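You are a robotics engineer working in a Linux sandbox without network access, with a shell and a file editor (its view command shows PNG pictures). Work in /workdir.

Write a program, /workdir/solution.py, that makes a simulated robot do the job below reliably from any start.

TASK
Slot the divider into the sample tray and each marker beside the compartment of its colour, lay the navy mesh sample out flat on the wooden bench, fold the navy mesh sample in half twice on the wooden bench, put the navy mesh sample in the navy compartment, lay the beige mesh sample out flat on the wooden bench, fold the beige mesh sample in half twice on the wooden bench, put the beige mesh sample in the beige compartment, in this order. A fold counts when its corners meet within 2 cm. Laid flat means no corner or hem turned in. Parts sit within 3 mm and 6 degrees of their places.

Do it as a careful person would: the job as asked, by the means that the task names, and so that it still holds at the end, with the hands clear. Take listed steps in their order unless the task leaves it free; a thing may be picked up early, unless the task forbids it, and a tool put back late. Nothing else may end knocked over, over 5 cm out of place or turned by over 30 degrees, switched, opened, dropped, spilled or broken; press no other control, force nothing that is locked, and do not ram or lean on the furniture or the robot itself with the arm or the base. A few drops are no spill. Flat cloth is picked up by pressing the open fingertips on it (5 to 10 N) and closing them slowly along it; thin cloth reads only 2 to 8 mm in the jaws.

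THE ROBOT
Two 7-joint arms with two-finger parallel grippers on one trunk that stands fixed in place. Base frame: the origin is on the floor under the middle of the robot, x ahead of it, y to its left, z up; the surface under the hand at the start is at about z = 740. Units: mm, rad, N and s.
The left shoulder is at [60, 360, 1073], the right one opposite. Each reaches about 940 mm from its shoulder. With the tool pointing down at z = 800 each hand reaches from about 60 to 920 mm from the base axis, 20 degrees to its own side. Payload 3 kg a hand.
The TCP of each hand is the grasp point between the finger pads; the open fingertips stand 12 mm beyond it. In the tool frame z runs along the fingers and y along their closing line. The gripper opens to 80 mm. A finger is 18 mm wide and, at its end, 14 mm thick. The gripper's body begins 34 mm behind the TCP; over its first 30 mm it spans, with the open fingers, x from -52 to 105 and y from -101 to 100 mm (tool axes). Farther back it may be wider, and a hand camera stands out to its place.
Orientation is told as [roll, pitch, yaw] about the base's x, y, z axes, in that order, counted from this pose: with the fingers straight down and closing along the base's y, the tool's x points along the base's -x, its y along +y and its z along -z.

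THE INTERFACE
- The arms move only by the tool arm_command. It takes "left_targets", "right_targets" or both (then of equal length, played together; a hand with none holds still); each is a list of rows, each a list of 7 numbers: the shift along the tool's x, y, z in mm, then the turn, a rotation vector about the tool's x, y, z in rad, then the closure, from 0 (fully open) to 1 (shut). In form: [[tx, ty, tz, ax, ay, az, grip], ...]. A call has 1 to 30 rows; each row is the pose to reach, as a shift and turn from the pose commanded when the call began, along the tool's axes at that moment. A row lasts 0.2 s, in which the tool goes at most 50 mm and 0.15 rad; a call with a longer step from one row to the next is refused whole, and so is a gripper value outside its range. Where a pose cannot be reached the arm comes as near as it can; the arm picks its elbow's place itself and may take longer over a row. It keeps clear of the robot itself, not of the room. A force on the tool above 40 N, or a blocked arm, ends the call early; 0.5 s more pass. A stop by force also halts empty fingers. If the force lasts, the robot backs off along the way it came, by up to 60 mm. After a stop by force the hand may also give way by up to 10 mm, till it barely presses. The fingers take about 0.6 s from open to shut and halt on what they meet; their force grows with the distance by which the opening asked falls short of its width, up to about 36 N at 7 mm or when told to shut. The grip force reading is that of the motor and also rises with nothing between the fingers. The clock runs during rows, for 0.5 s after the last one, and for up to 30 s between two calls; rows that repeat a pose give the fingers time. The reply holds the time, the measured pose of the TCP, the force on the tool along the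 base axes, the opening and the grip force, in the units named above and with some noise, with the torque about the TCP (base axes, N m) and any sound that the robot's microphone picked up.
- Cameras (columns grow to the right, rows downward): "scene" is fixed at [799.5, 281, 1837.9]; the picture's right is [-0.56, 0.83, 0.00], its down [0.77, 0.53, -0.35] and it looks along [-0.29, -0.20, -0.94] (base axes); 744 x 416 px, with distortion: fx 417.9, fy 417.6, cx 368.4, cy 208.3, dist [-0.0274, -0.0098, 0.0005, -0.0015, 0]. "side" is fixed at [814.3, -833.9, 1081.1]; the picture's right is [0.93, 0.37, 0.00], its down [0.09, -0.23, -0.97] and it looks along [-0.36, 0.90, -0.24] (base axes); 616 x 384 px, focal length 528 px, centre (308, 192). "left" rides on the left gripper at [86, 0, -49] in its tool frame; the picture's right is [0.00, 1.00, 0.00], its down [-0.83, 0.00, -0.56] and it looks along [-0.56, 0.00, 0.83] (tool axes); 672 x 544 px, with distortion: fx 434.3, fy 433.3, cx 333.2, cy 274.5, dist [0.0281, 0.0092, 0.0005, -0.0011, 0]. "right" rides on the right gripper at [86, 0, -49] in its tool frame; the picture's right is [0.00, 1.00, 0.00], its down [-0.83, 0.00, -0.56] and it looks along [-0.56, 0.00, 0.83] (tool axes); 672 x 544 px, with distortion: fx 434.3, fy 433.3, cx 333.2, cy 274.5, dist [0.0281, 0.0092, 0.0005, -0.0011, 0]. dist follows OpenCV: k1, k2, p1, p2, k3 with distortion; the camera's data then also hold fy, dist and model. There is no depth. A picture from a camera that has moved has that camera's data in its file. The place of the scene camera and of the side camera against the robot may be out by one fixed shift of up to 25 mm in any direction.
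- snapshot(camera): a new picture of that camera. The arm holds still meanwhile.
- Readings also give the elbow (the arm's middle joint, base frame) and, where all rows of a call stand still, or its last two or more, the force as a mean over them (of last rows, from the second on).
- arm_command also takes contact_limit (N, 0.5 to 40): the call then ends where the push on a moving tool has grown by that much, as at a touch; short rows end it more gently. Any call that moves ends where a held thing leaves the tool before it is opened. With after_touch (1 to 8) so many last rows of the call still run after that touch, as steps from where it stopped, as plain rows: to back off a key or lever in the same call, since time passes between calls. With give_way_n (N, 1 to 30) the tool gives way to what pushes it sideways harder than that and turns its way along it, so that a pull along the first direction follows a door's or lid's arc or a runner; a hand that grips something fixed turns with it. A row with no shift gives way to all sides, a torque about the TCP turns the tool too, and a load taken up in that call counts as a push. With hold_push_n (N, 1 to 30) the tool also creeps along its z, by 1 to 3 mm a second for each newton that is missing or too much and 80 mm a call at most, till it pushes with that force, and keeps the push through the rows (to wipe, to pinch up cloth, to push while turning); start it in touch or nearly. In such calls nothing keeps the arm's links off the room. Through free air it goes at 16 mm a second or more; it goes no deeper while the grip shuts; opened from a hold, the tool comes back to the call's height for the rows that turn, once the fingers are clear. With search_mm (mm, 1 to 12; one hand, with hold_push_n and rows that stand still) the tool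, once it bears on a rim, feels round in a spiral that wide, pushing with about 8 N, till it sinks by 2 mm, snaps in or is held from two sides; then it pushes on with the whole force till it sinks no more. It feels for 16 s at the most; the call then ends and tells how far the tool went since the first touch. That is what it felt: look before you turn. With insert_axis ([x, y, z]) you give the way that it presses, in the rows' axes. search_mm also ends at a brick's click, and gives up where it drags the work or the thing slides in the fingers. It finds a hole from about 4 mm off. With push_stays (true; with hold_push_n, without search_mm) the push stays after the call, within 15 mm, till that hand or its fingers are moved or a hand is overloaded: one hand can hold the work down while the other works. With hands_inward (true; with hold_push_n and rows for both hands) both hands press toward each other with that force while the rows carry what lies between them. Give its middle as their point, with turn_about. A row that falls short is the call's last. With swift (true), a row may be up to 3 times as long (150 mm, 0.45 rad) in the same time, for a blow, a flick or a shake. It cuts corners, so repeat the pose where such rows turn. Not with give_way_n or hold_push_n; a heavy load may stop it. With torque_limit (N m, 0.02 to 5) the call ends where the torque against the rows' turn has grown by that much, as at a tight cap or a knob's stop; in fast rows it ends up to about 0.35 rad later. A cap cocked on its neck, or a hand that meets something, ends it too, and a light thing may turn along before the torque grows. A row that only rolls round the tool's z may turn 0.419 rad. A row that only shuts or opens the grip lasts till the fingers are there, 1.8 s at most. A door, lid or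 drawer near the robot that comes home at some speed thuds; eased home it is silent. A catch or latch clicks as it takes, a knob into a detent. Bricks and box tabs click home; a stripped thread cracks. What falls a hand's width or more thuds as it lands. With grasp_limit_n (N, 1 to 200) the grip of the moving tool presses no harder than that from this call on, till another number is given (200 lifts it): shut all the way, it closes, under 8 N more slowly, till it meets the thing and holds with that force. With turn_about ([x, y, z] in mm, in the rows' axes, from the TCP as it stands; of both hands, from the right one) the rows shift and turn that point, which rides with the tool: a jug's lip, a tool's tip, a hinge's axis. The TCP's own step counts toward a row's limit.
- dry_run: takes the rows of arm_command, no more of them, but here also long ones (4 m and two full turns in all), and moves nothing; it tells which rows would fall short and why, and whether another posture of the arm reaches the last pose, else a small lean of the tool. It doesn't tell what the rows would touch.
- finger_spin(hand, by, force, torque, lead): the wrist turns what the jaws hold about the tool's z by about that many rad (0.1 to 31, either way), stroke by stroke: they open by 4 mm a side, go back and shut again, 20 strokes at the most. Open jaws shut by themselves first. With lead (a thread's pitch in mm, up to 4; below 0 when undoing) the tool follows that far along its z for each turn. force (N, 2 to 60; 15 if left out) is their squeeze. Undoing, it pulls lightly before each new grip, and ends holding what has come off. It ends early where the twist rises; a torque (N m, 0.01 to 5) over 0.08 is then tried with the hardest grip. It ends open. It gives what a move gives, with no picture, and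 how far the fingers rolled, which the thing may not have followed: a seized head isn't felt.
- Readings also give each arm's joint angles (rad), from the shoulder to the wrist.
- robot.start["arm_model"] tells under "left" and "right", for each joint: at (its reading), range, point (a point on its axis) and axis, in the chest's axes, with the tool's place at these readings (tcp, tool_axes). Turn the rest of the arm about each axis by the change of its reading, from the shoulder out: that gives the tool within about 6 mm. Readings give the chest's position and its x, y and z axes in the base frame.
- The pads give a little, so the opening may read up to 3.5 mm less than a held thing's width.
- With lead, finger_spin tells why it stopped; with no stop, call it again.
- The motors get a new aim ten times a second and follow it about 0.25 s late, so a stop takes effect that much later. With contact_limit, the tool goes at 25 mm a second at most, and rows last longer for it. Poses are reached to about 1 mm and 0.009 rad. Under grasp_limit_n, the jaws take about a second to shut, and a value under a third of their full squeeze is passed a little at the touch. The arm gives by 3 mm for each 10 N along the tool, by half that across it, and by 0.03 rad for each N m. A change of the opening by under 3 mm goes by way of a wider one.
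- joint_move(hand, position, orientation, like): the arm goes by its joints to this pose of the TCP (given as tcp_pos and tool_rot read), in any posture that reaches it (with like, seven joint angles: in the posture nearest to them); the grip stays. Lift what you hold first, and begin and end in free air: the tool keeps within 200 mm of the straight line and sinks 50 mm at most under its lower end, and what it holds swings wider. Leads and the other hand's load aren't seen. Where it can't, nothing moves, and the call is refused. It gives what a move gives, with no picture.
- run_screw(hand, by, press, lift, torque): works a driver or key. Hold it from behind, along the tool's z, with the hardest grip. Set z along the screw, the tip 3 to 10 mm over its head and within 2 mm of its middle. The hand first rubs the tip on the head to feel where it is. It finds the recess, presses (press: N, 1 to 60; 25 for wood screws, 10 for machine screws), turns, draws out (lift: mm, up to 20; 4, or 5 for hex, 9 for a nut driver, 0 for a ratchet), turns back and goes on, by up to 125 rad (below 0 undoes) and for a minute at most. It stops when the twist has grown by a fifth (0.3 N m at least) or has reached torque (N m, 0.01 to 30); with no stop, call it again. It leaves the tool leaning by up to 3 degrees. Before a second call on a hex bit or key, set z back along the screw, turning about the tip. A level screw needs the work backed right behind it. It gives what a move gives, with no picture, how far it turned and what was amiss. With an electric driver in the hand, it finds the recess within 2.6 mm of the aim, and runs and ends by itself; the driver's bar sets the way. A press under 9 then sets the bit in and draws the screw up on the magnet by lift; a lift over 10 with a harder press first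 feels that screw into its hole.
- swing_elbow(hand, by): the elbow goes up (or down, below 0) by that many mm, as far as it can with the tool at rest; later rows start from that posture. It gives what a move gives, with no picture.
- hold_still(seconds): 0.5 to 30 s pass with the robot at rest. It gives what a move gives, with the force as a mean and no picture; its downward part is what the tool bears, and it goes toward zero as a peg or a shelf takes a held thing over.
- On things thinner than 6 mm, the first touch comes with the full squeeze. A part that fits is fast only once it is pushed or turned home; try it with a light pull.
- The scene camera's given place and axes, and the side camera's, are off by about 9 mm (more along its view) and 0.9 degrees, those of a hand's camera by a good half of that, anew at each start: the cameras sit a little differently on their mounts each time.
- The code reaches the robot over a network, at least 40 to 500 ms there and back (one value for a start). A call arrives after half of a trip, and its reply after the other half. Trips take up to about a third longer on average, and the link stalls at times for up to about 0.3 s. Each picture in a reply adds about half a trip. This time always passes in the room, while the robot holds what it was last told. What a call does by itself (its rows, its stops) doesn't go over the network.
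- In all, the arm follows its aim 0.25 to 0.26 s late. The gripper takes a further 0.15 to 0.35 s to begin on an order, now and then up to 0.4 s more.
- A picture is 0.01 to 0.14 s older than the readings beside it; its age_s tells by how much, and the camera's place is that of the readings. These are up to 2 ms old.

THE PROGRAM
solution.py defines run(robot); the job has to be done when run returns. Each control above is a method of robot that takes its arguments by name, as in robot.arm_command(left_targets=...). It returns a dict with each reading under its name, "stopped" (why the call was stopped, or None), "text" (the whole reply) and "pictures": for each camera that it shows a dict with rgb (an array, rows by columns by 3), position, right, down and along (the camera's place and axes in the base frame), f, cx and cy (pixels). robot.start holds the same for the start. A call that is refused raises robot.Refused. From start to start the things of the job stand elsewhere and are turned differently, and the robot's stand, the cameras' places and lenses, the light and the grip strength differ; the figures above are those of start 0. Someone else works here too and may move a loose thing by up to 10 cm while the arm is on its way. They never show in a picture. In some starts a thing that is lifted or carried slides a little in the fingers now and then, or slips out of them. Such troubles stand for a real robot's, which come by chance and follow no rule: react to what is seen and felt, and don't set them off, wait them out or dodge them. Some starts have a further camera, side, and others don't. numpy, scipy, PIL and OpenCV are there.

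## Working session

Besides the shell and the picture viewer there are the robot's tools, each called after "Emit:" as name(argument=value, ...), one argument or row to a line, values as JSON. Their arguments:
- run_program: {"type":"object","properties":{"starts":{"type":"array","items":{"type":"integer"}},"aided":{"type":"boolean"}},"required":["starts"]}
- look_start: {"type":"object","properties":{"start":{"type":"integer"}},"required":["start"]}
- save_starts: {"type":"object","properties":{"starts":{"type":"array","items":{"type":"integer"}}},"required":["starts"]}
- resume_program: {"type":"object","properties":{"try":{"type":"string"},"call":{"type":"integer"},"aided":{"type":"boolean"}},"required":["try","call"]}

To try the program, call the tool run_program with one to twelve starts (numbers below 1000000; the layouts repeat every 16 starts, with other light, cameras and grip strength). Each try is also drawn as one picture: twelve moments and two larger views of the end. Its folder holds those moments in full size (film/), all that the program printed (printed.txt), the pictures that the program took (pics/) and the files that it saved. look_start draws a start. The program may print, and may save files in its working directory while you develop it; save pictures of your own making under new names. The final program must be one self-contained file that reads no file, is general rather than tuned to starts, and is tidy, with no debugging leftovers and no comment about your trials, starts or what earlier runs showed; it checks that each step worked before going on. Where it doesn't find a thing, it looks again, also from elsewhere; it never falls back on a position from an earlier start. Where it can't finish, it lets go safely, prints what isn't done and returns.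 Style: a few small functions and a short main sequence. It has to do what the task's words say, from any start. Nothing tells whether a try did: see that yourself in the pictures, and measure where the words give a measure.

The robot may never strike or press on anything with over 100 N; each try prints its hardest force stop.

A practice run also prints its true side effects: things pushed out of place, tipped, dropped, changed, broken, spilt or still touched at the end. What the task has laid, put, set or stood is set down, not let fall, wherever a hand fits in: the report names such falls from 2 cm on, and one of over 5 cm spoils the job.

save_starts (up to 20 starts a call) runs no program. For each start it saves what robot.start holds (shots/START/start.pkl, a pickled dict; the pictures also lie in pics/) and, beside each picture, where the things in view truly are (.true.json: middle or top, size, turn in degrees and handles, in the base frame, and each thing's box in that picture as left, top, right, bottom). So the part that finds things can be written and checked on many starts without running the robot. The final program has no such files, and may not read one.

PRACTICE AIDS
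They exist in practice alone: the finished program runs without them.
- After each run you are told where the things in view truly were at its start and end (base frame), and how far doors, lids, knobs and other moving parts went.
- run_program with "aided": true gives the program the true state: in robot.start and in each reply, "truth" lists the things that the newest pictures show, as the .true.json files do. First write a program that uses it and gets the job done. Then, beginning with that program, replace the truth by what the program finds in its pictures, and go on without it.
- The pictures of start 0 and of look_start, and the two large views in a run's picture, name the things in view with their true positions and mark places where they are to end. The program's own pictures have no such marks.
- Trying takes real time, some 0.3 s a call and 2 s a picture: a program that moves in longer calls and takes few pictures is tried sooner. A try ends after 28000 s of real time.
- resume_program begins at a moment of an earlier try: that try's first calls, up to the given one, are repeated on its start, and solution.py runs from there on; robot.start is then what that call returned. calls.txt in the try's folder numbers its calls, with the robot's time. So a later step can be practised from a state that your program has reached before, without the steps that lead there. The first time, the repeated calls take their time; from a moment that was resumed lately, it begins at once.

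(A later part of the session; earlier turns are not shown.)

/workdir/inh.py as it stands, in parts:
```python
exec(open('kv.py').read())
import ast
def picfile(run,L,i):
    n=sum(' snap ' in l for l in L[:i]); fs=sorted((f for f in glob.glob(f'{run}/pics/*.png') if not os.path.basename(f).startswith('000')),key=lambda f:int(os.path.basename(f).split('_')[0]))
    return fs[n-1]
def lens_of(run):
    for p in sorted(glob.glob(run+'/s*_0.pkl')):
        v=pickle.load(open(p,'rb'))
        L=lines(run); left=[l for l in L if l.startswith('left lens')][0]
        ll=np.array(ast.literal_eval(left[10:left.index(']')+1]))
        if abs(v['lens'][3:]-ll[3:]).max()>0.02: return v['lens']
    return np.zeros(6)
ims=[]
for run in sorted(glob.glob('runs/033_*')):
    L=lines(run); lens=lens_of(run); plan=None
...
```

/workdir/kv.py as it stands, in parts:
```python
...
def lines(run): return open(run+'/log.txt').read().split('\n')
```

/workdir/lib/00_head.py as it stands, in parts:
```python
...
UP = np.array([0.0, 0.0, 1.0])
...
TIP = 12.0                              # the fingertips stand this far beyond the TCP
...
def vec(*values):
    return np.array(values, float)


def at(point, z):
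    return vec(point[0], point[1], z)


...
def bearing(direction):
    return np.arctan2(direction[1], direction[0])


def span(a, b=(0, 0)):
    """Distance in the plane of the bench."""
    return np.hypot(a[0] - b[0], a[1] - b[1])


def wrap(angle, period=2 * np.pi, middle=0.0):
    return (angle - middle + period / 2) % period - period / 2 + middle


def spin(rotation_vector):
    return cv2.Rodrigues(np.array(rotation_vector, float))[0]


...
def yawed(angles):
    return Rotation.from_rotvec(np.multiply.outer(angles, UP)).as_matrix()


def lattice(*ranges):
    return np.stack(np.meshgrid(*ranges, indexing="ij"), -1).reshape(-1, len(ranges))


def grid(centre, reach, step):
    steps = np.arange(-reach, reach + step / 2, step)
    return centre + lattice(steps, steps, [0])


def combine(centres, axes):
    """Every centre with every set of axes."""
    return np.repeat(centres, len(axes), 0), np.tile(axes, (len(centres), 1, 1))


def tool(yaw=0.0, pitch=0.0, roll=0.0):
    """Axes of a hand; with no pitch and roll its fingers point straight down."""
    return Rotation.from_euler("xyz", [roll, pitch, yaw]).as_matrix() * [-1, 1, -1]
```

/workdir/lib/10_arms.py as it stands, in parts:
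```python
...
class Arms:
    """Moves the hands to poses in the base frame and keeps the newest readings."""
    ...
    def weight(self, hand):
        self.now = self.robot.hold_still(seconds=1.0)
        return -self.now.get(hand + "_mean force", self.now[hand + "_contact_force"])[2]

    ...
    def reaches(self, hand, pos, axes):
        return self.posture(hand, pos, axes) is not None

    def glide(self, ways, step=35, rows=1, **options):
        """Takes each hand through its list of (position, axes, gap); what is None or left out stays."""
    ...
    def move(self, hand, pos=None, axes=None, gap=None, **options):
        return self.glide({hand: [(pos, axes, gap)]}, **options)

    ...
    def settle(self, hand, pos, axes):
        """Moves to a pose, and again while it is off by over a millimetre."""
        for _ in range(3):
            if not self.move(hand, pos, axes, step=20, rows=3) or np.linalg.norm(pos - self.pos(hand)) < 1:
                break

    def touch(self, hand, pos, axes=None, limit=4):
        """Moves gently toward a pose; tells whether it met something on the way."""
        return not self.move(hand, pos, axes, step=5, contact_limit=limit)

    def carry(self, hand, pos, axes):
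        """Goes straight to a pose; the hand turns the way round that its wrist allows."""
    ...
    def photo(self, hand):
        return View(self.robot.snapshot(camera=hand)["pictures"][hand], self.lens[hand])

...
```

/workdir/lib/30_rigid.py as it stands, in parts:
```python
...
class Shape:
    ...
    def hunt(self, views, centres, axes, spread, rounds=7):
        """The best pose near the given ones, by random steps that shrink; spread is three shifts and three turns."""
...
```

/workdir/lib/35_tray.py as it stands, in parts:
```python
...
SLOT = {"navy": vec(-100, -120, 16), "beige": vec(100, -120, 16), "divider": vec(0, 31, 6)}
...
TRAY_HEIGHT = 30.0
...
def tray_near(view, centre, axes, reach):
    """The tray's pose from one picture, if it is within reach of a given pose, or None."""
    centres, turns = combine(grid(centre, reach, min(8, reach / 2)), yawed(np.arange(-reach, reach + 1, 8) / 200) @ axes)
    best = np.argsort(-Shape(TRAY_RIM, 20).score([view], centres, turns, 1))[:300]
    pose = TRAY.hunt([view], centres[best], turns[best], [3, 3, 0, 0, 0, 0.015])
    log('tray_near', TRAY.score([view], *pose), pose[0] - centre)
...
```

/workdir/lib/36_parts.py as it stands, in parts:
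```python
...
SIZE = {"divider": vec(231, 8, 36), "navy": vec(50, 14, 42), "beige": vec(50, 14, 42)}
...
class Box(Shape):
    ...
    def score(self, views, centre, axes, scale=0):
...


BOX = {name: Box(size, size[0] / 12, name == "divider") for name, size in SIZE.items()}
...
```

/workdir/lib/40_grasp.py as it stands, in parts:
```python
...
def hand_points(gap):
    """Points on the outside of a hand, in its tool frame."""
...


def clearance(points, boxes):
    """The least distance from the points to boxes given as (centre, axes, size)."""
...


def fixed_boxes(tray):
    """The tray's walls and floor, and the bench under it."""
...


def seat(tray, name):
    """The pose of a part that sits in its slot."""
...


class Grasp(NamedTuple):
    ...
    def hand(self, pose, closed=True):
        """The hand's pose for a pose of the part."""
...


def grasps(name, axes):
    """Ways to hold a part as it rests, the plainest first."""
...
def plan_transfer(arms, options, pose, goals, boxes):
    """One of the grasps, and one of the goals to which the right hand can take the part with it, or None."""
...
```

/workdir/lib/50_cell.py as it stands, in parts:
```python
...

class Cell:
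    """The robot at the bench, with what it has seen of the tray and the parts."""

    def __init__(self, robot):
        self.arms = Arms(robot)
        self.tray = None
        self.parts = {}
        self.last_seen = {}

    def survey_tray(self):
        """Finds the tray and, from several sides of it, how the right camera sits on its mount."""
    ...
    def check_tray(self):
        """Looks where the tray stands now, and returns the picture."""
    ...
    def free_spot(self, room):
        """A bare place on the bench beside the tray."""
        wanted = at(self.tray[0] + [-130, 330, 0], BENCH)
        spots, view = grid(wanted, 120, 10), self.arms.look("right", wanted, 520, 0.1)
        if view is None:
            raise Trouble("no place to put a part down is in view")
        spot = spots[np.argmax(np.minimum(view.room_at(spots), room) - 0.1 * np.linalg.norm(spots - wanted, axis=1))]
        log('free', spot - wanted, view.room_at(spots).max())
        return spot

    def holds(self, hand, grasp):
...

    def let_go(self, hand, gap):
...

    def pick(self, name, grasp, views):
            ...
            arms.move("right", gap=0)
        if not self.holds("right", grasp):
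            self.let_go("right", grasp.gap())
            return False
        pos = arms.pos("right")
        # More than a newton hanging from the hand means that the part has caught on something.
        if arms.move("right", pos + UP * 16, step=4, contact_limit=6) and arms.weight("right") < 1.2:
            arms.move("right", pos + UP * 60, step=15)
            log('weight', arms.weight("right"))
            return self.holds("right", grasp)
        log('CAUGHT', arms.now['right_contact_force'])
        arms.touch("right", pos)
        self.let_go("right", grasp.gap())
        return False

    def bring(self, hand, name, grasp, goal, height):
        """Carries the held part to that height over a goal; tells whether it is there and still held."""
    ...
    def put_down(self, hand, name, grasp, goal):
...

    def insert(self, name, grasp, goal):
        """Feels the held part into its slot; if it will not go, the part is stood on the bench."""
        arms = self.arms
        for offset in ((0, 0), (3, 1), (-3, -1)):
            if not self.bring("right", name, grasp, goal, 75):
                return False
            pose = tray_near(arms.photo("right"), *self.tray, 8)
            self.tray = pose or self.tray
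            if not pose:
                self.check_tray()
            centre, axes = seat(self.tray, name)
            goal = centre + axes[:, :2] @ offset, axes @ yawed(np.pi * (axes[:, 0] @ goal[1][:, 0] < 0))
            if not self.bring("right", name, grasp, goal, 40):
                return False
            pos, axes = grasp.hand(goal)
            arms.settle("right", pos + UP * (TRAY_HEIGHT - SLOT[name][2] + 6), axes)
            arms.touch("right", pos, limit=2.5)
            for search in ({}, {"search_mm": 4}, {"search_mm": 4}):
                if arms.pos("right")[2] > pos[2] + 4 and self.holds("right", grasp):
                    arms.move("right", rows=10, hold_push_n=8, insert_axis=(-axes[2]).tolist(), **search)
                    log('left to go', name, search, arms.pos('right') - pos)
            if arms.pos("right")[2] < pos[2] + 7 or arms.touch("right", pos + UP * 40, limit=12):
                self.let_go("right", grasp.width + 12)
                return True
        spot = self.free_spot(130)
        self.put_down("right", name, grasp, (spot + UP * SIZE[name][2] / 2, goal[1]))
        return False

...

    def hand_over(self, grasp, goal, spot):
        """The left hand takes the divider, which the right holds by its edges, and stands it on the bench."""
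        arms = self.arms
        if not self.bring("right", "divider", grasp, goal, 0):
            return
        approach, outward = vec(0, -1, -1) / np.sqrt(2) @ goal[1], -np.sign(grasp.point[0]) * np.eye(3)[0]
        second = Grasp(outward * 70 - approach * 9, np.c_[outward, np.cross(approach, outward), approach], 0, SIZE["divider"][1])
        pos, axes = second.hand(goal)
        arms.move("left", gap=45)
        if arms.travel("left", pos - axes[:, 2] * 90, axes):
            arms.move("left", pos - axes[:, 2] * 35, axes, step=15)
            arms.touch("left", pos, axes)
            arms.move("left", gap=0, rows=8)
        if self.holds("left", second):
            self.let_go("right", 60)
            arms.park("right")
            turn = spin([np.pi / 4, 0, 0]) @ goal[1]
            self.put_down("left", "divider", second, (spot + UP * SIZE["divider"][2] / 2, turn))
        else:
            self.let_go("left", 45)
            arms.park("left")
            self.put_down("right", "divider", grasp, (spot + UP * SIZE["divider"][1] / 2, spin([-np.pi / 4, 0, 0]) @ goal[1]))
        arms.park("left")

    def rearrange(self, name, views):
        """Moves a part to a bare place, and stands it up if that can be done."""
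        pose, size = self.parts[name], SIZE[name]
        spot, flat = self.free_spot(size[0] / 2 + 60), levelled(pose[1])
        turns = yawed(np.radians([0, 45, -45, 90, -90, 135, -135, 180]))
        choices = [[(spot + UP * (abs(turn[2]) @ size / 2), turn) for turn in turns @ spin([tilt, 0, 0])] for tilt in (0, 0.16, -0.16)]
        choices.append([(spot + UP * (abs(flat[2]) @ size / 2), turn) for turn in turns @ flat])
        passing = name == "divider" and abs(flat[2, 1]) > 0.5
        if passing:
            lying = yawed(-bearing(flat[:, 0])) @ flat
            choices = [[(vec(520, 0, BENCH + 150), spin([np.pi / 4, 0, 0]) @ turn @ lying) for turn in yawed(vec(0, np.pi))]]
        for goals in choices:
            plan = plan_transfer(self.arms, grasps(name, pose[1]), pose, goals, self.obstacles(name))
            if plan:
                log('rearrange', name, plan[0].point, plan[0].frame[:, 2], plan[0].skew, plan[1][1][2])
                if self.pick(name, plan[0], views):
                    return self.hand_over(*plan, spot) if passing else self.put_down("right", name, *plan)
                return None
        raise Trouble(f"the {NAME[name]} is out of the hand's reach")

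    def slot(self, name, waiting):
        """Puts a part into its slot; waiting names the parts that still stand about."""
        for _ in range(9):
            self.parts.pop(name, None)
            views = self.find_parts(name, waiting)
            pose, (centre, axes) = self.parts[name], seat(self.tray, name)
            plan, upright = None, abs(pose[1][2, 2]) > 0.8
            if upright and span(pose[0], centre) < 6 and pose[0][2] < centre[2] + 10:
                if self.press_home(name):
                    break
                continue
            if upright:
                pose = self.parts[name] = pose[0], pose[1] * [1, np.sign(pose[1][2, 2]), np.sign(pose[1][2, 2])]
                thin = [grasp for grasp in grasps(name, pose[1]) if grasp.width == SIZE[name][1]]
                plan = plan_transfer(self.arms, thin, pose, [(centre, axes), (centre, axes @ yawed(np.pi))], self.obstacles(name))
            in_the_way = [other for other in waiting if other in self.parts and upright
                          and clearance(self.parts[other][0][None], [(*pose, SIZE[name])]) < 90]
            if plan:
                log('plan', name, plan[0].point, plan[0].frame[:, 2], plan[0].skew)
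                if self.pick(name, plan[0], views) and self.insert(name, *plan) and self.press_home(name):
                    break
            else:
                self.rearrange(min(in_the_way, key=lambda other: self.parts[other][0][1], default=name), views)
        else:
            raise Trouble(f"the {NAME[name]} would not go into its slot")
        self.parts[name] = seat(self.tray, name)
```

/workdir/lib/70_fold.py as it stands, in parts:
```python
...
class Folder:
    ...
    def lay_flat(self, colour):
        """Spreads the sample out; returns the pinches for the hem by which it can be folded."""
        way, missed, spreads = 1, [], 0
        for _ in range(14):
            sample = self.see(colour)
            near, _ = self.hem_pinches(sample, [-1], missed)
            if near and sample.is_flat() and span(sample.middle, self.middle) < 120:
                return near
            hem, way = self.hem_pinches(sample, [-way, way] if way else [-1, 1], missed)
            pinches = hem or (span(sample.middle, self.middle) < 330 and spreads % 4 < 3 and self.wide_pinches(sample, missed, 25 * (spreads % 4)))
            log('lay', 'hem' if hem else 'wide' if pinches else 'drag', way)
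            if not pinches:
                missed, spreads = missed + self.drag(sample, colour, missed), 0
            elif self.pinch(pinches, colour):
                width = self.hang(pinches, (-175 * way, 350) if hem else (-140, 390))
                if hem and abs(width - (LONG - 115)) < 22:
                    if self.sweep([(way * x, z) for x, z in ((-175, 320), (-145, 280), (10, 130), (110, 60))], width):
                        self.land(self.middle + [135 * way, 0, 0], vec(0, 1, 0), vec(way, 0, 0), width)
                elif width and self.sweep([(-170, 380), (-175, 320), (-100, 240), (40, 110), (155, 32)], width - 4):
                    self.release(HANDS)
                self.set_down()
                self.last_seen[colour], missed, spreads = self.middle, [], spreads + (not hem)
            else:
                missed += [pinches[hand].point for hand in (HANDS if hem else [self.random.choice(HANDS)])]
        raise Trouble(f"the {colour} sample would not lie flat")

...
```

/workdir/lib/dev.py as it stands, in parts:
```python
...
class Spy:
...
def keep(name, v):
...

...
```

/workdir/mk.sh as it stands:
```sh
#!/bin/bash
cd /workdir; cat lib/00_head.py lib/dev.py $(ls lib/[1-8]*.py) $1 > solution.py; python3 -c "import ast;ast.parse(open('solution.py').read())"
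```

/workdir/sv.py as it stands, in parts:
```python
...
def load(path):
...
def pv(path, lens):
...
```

View /workdir/v/a.png

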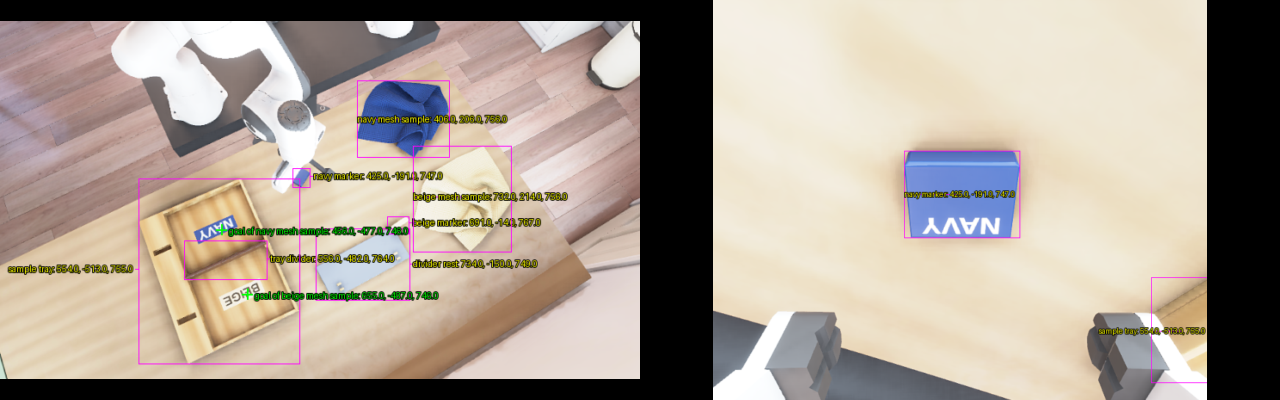

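```bash
cd /workdir; ls shots | tr '\n' ' '; grep -v "^  #" runs/033_start3/log.txt | sed -n '2p;20,75p' | cut -c1-140; echo; grep -v "^  #" runs/033_start6/log.txt | sed -n '10,75p' | grep -E "found|plan|rearr|last|weight|free|CAUGHT" | cut -c1-120
```

```text
0 1 10 11 12 13 14 15 2 3 4 5 6 7 8 9 tray [554.0, -500.2, 740.0] 0.053 [0.82, 0.73, 0.79, 0.77]
found beige [647.95, -271.79, 748.57] [-0.0, -1.0, -0.0]
navy [1.06, 0.45, 0.0, 0.0]
found navy [634.52, -270.41, 762.21] [-0.0, -0.0, 1.0]
beige [0.54, 0.49, 0.47, 0.46]
plan navy [0.0, 0.0, 12.0] [0.0, 0.0, -1.0] 0.0
last look 0.933 [-0.72, -0.87, -1.76]
weight 0.24
tray_near 0.77 [0.25, -0.12, 0.0]
left to go navy {} [0.31, -0.07, 10.3]
left to go navy {'search_mm': 4} [-0.79, 2.23, 9.6]
left to go navy {'search_mm': 4} [-0.69, 2.83, 9.3]
tray_near 0.76 [4.03, -3.3, 0.0]
left to go navy {} [-0.75, 1.03, 9.2]
left to go navy {'search_mm': 4} [-0.25, 0.73, 8.8]
left to go navy {'search_mm': 4} [0.15, 0.83, 8.7]
tray_near 0.77 [-1.48, 2.24, 0.0]
left to go navy {} [0.04, -0.2, 22.4]
left to go navy {'search_mm': 4} [-3.66, -0.4, 20.1]
left to go navy {'search_mm': 4} [-7.76, -0.3, 12.6]
free [-30.0, 0.0, 0.0] 130.0
navy [1.01, 0.6, 0.4, 0.08]
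found navy [395.68, -177.75, 761.47] [0.0, -0.0, 1.0]
beige [0.47, 0.44, 0.41, 0.36]
plan navy [0.0, 0.0, 12.0] [0.0, 0.0, -1.0] 0.0
last look 0.885 [-0.39, 0.83, 0.64]
weight -0.04
navy [1.08, 0.76, 0.58, 0.29]
found navy [373.05, -127.15, 746.39] [0.0, -1.0, 0.0]
beige [0.44, 0.44, 0.38, 0.0]
free [30.0, -40.0, 0.0] 138.0
rearrange navy [0.0, -7.0, -0.0] [0.0, 1.0, 0.0] 0.0 [0.0, -1.0, 0.0]
last look 0.956 [-1.73, -0.23, -0.39]
weight 0.35
navy [1.06, 0.73, 0.0, 0.0]
found navy [454.67, -212.85, 746.4] [-0.0, -1.0, 0.0]
beige [0.52, 0.51, 0.5, 0.4]
free [-30.0, 60.0, 0.0] 140.0
rearrange navy [0.0, -7.0, -0.0] [0.0, 1.0, 0.0] 0.0 [-0.0, -1.0, 0.0]
last look 0.96 [-1.78, 0.07, -0.26]
weight 0.21
navy [1.06, 0.71, 0.67, 0.26]
found navy [396.49, -111.4, 746.42] [-0.0, -1.0, 0.0]
beige [0.4, 0.39, 0.37, 0.21]
free [20.0, -50.0, 0.0] 131.24
rearrange navy [0.0, -7.0, -0.0] [0.0, 1.0, 0.0] 0.0 [-0.0, -1.0, 0.0]
last look 0.962 [-2.45, 0.24, -0.56]
weight 0.35
navy [1.06, 0.71, 0.67, 0.0]
found navy [446.58, -222.22, 746.7] [-0.0, -1.0, -0.0]
beige [0.52, 0.51, 0.49, 0.49]
free [-20.0, 60.0, 0.0] 142.225
rearrange navy [0.0, -7.0, -0.0] [0.0, 1.0, 0.0] 0.0 [-0.0, -1.0, -0.0]
last look 0.969 [-1.8, -0.15, -1.09]
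weight -0.0
navy [1.1, 0.62, 0.54, 0.3]
found navy [405.2, -112.11, 746.13] [-0.0, -1.0, -0.0]

plan divider [-45.0, 0.0, 9.0] [0.0, 0.0, -1.0] 0.0
last look 0.615 [-2.01, 0.81, -0.83]
weight 0.5
found navy [623.64, -290.25, 761.88] [-0.0, -0.0, 1.0]
found beige [717.59, -127.3, 769.1] [0.0, -0.0, 1.0]
plan navy [0.0, 0.0, 12.0] [0.0, 0.0, -1.0] 0.0
last look 0.83 [0.31, 0.68, -0.08]
weight 0.41
found navy [619.07, -448.39, 752.63] [0.0, 1.0, 0.0]
free [0.0, 0.0, 0.0] 190.379
rearrange navy [0.0, 11.0, 13.0] [0.0, -0.98, -0.19] 0.0 [0.0, 1.0, 0.0]
last look 0.92 [-0.24, -1.2, -1.7]
weight 0.17
found navy [421.02, -221.88, 746.87] [-0.0, 1.0, 0.0]
free [-10.0, 110.0, 0.0] 128.763
rearrange navy [0.0, 11.0, 13.0] [0.0, -0.93, -0.37] 0.0 [0.0, 0.16, 0.99]
last look 0.969 [-0.41, -0.75, 0.1]
weight 0.2
found navy [411.41, -106.71, 760.85] [-0.0, 0.0, 1.0]
plan navy [0.0, 0.0, 12.0] [0.0, 0.0, -1.0] 0.0
last look 0.744 [0.35, -0.04, 0.17]
weight 0.2
found beige [717.29, -128.09, 769.74] [0.0, 0.0, 1.0]
plan beige [0.0, 0.0, 12.0] [0.0, 0.0, -1.0] 0.0
last look 0.71 [-0.46, 0.03, 0.18]
weight 0.19
found beige [677.66, -338.45, 751.67] [-0.02, -0.97, -0.26]
free [0.0, 0.0, 0.0] 189.874
rearrange beige [0.0, -7.0, -0.0] [0.0, 1.0, 0.0] 0.0 [0.0, -1.0, -0.0]
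last look 0.77 [-0.26, -1.1, -0.04]
weight 0.17
found beige [511.44, -240.79, 746.18] [-0.0, -1.0, 0.0]
free [-30.0, 0.0, 0.0] 120.0
rearrange beige [0.0, -11.0, 13.0] [0.0, 0.93, -0.37] 0.0 [0.0, -0.16, 0.99]
last look 0.792 [-1.11, -1.06, 0.98]
weight 0.09
found beige [460.08, -176.46, 746.76] [0.0, -1.0, -0.0]
free [-20.0, -60.0, 0.0] 102.801
rearrange beige [0.0, -11.0, 13.0] [0.0, 0.93, -0.37] 0.0 [0.0, -0.16, 0.99]
last look 0.774 [-0.63, 0.52, -0.25]
weight 0.16
found beige [345.13, -180.22, 746.14] [0.0, 1.0, 0.0]
free [20.0, -30.0, 0.0] 144.0
rearrange beige [0.0, 11.0, 13.0] [0.0, -0.93, -0.37] 0.0 [0.0, 0.16, 0.99]
```

```bash
cd /workdir; cat runs/033_start6/printed.txt | head; cat > t2.py <<'E'
exec(open('kv.py').read())
import time
class R: start=pickle.load(open('shots/3/start.pkl','rb'))
arms=Arms(R); tray=(vec(554,-513,740),yawed(-0.05)); name='navy'; size=SIZE[name]
turns = yawed(np.radians([0, 45, -45, 90, -90, 135, -135, 180]))
for p,sp in (((425,-191),(400,-120)),((425,-191),(500,-150)),((405,-112),(440,-220))):
 for yaw in range(0,360,45):
  pose=(vec(*p,747),yawed(np.radians(yaw))@spin([np.pi/2,0,0])); spot=vec(*sp,740)
  choices = [[(spot + UP * (abs(turn[2]) @ size / 2), turn) for turn in turns @ spin([tilt, 0, 0])] for tilt in (0, 0.16, -0.16)]
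  t=time.time(); r=[plan_transfer(arms, grasps(name,pose[1]), pose, g, fixed_boxes(tray)) for g in choices]
  print(p,sp,yaw,pose[1][:,2].round(1),[x and (x[0].frame[:,2].round(2).tolist(), x[0].hand(x[1])[1][:,2].round(1).tolist()) for x in r],round(time.time()-t,1))
E
python3 t2.py
```

```text
dev time limit
(425, -191) (400, -120) 0 [ 0. -1.  0.] [None, ([0.0, -0.93, -0.37], [0.0, -0.9, -0.5]), None] 4.7
(425, -191) (400, -120) 45 [ 0.7 -0.7  0. ] [None, ([0.0, -0.71, -0.71], [-0.4, -0.4, -0.8]), None] 3.6
(425, -191) (400, -120) 90 [ 1. -0.  0.] [None, ([0.0, -0.93, -0.37], [0.0, -0.9, -0.5]), None] 3.0
(425, -191) (400, -120) 135 [0.7 0.7 0. ] [None, ([0.0, -0.93, -0.37], [0.0, -0.9, -0.5]), None] 3.4
(425, -191) (400, -120) 180 [0. 1. 0.] [None, ([0.0, -0.71, -0.71], [-0.4, -0.4, -0.8]), None] 3.7
(425, -191) (400, -120) 225 [-0.7  0.7  0. ] [None, ([0.0, -0.93, -0.37], [0.0, -0.9, -0.5]), None] 4.5
(425, -191) (400, -120) 270 [-1.  0.  0.] [None, ([0.0, -0.71, -0.71], [-0.4, -0.4, -0.8]), None] 3.4
(425, -191) (400, -120) 315 [-0.7 -0.7  0. ] [None, None, None] 4.2
(425, -191) (500, -150) 0 [ 0. -1.  0.] [None, ([0.0, -0.93, -0.37], [0.0, -0.9, -0.5]), None] 3.0
(425, -191) (500, -150) 45 [ 0.7 -0.7  0. ] [None, ([0.0, -0.71, -0.71], [-0.4, -0.4, -0.8]), None] 3.2
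(425, -191) (500, -150) 90 [ 1. -0.  0.] [None, ([0.0, -0.93, -0.37], [0.0, -0.9, -0.5]), None] 3.2
(425, -191) (500, -150) 135 [0.7 0.7 0. ] [None, ([0.0, -0.93, -0.37], [0.0, -0.9, -0.5]), None] 3.3
(425, -191) (500, -150) 180 [0. 1. 0.] [None, ([0.0, -0.71, -0.71], [-0.4, -0.4, -0.8]), None] 3.7
(425, -191) (500, -150) 225 [-0.7  0.7  0. ] [None, ([0.0, -0.93, -0.37], [0.0, -0.9, -0.5]), None] 3.2
(425, -191) (500, -150) 270 [-1.  0.  0.] [None, ([0.0, -0.71, -0.71], [-0.4, -0.4, -0.8]), None] 3.7
(425, -191) (500, -150) 315 [-0.7 -0.7  0. ] [None, None, None] 4.9
(405, -112) (440, -220) 0 [ 0. -1.  0.] [None, ([0.0, -0.93, -0.37], [0.0, -0.9, -0.5]), None] 3.0
(405, -112) (440, -220) 45 [ 0.7 -0.7  0. ] [None, ([0.0, -0.93, -0.37], [0.0, -0.9, -0.5]), None] 3.0
(405, -112) (440, -220) 90 [ 1. -0.  0.] [None, ([0.0, -0.93, -0.37], [0.0, -0.9, -0.5]), None] 3.0
(405, -112) (440, -220) 135 [0.7 0.7 0. ] [None, ([0.0, -0.93, -0.37], [0.0, -0.9, -0.5]), None] 3.0
(405, -112) (440, -220) 180 [0. 1. 0.] [None, ([0.0, -0.71, -0.71], [-0.4, -0.4, -0.8]), None] 3.2
(405, -112) (440, -220) 225 [-0.7  0.7  0. ] [None, ([0.0, -0.93, -0.37], [0.0, -0.9, -0.5]), None] 3.1
(405, -112) (440, -220) 270 [-1.  0.  0.] [None, ([0.0, -0.93, -0.37], [0.0, -0.9, -0.5]), None] 3.0
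(405, -112) (440, -220) 315 [-0.7 -0.7  0. ] [None, None, None] 4.3
```

```bash
cd /workdir; cp -r lib lib_033; python3 - <<'E'
import re
p='lib/50_cell.py'; s=open(p).read()
a=s.index('    def insert(self'); b=s.index('    def hand_over(')
s=s[:a]+'''    def feel_in(self, name, grasp, goal, way):
        """Dips one corner of the held part into its slot, slides it up to the slot's walls and sets it straight."""
        arms, rim = self.arms, TRAY_HEIGHT - SLOT[name][2]

        def hand(signs, step, height):
            along, across, pitch, roll = step * np.tile(signs, 2)
            corner, axes = SIZE[name] * [*signs, -1] / 2, goal[1] @ spin([0, pitch, 0]) @ spin([-roll, 0, 0])
            return grasp.hand((goal[0] + goal[1] @ (corner + [along, across, height]) - axes @ corner, axes))

        def free(pos, axes):
            return clearance(pos + hand_points(grasp.width) @ axes.T, fixed_boxes(self.tray)) > 3 and arms.reaches("right", pos, axes)

        first, *steps = ENTRY[name == "divider"]
        near_end = np.sign(grasp.point[0]) or way
        signs = next((signs for signs in lattice([near_end, -near_end], [way, -way]) if free(*hand(signs, first, rim))), None)
        if signs is not None:
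            arms.move("right", *hand(signs, first, rim + 14), step=15)
            arms.settle("right", *hand(signs, first, rim + 5))
            arms.move("right", *hand(signs, first, rim - 14), step=1.2, contact_limit=1.5)
            height = (arms.pos("right") - hand(signs, first, 0)[0])[2]
            down = (-arms.axes("right")[2]).tolist()
            arms.glide({"right": [hand(signs, step, height) for step in steps]}, rows=6, hold_push_n=3.5, insert_axis=down)
            log('felt', name, signs, height - rim, arms.pos('right') - grasp.hand(goal)[0], arms.now['right_contact_force'])

    def insert(self, name, grasp, goal):
        """Feels the held part into its slot; if it will not go, the part is stood on the bench."""
        arms = self.arms
        for attempt, way in enumerate((1, -1, 1)):
            if not self.bring("right", name, grasp, goal, 75):
                return False
            pose = tray_near(arms.photo("right"), *self.tray, 8)
            self.tray = pose or self.tray
            if not pose:
                self.check_tray()
            centre, axes = seat(self.tray, name)
            goal = centre, axes @ yawed(np.pi * (axes[:, 0] @ goal[1][:, 0] < 0))
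            if not self.bring("right", name, grasp, goal, 45):
                return False
            self.feel_in(name, grasp, goal, way)
            pos, axes = grasp.hand(goal)
            for search in ({}, {"search_mm": 3}, {"search_mm": 3})[:1 + attempt]:
                if arms.pos("right")[2] > pos[2] + 2 and self.holds("right", grasp):
                    arms.move("right", rows=10, hold_push_n=7, insert_axis=(-axes[2]).tolist(), **search)
                    log('left to go', name, search, arms.pos('right') - pos)
            if arms.pos("right")[2] < pos[2] + 4 or arms.touch("right", at(arms.pos("right"), pos[2] + 40), limit=12):
                self.let_go("right", grasp.width + 12)
                return True
        spot = self.free_spot(130)
        self.put_down("right", name, grasp, (spot + UP * SIZE[name][2] / 2, goal[1]))
        return False

    def press_home(self, name):
        """Presses on top of the slotted part with shut fingers; tells whether it is down on the tray's floor."""
        arms, (centre, axes) = self.arms, seat(self.tray, name)
        heights = []
        for shift in (85, -85) if name == "divider" else (0,):
            pos = centre + axes[:, 0] * shift + UP * (SIZE[name][2] / 2 + TIP)
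            turn = tool(wrap(bearing(axes[:, 1]), np.pi))
            arms.move("right", gap=2)
            if not arms.carry("right", pos + UP * 45, turn):
                return False
            arms.move("right", pos + UP * 26, step=10)
            arms.touch("right", pos - UP * 5, limit=10)
            heights.append(arms.pos("right")[2] - pos[2])
            log('pressed', name, heights[-1])
            arms.move("right", pos + UP * 45, step=15)
        return max(np.abs(heights)) < 2

    def looks_seated(self, name, view):
        """Whether a picture shows both ends of a part in their places."""
        centre, axes = seat(self.tray, name)
        guesses = combine(grid(centre, 12, 3), yawed(np.arange(-8, 9) * 4 / SIZE[name][0]) @ axes)
        pose = BOX[name].hunt([view], *guesses, [1.5, 1.5, 0, 0, 0, 2 / SIZE[name][0]])
        ends = pose[0] - centre + np.outer([-1, 1], pose[1][:, 0] - axes[:, 0]) * SIZE[name][0] / 2
        log('seated', name, BOX[name].score([view], *pose), ends @ axes[:, :2])
        return BOX[name].score([view], *pose) > 0.15 and abs(ends @ axes[:, 1]).max() < 5

    def is_home(self, name):
        return self.press_home(name) and (name != "divider" or self.looks_seated(name, self.check_tray()))

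'''+s[b:]
s=s.replace('''class Cell:''','''# A marker's and the divider's way into the slot: shifts of the lowest corner along and across it, pitch and roll.
ENTRY = np.array([[(-4, -3.5, .12, .22), (-4, 1, .12, .22), (-4, 2.5, .12, 0), (3, 2.5, .12, 0), (3.5, 2.5, 0, 0)],
                  [(-3, -2.5, .05, .3), (3, -2.5, .05, .3), (3, -2.5, -.02, .3), (3, 1.5, -.02, .3), (3, 2.5, 0, 0)]])


class Cell:''')
s=s.replace("[-130, 330, 0]","[-70, 330, 0]")
s=s.replace("choices.append([(spot + UP * (abs(flat[2]) @ size / 2), turn) for turn in turns @ flat])",
"choices.append([(spot + UP * (abs(flat[2]) @ size / 2), turn) for turn in sorted(turns @ flat, key=lambda turn: -turn[1, 2])])")
s=s.replace('''            if upright and span(pose[0], centre) < 6 and pose[0][2] < centre[2] + 10:
                if self.press_home(name):
                    break
                continue
''','''            if upright and span(pose[0], centre) < 6 and pose[0][2] < centre[2] + 10 and self.is_home(name):
                break
''').replace("self.insert(name, *plan) and self.press_home(name)","self.insert(name, *plan) and self.is_home(name)").replace("for _ in range(9):","for _ in range(14):")
s=s.replace("            log('weight', arms.weight(\"right\"))\n","")
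open(p,'w').write(s)
E
cat > exp/r1.py <<'E'
def run(robot):
    global LIMIT; LIMIT = 900
    robot = Spy(robot); c = Cell(robot)
    try:
        c.survey_tray(); c.slot('divider',['navy','beige']); c.slot('navy',['beige']); c.slot('beige',[]); log('rigid done', time.time()-robot.t0)
        v = c.check_tray(); keep('end', v); [c.looks_seated(n, v) for n in SIZE]
    except Trouble as e: log('TROUBLE', e)
E
./mk.sh exp/r1.py; cat > t3.py <<'E'
exec(open('kv.py').read()); exec(open('inh.py').read().split('ims=[]')[0].split('import ast')[1].join(['import ast','']))
log=print
for run in sorted(glob.glob('runs/033_*')):
    L=lines(run); i=[k for k,l in enumerate(L) if l.startswith('zone')]
    if not i: continue
    lens=lens_of(run); v=pv(picfile(run,L,i[0]),lens); t=[l for l in L if l.startswith('tray [')][0]
    c=Cell.__new__(Cell); log=lambda *a:None
    c.tray=tray_near(v,np.array(ast.literal_eval(t[5:t.index(']')+1])),np.eye(3),16)
    if c.tray is None: print(run,'none'); continue
    log=lambda *a:print(run[9:],*[np.round(x,2).tolist() if not isinstance(x,str) else x for x in a]); c.looks_seated('divider',v)
E
python3 t3.py
```

```text
start0 seated divider 0.95 [[3.05, -0.8], [3.05, -0.25]]
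start10 seated divider 0.57 [[10.34, -3.56], [10.03, 8.47]]
start12 seated divider 0.88 [[0.73, -2.27], [0.36, -15.31]]
start14 seated divider 0.98 [[7.84, 0.71], [7.84, 0.24]]
start15 seated divider 0.8 [[5.38, 0.55], [5.36, 3.98]]
start2 seated divider 0.99 [[7.36, 0.11], [7.36, -0.43]]
start4 seated divider 0.95 [[4.53, 1.49], [4.51, -1.17]]
start5 seated divider 0.99 [[7.95, -0.56], [7.95, -0.25]]
start6 seated divider 0.99 [[8.89, -0.94], [8.89, -1.02]]
start7 seated divider 0.99 [[7.71, -0.14], [7.71, 0.02]]
```

```bash
cd /workdir; sed -i 's/abs(ends @ axes\[:, 1\]).max() < 5/abs(ends @ axes[:, 1]).max() < 7/' lib/50_cell.py; ./mk.sh exp/r1.py
```

```text
(no output)
```

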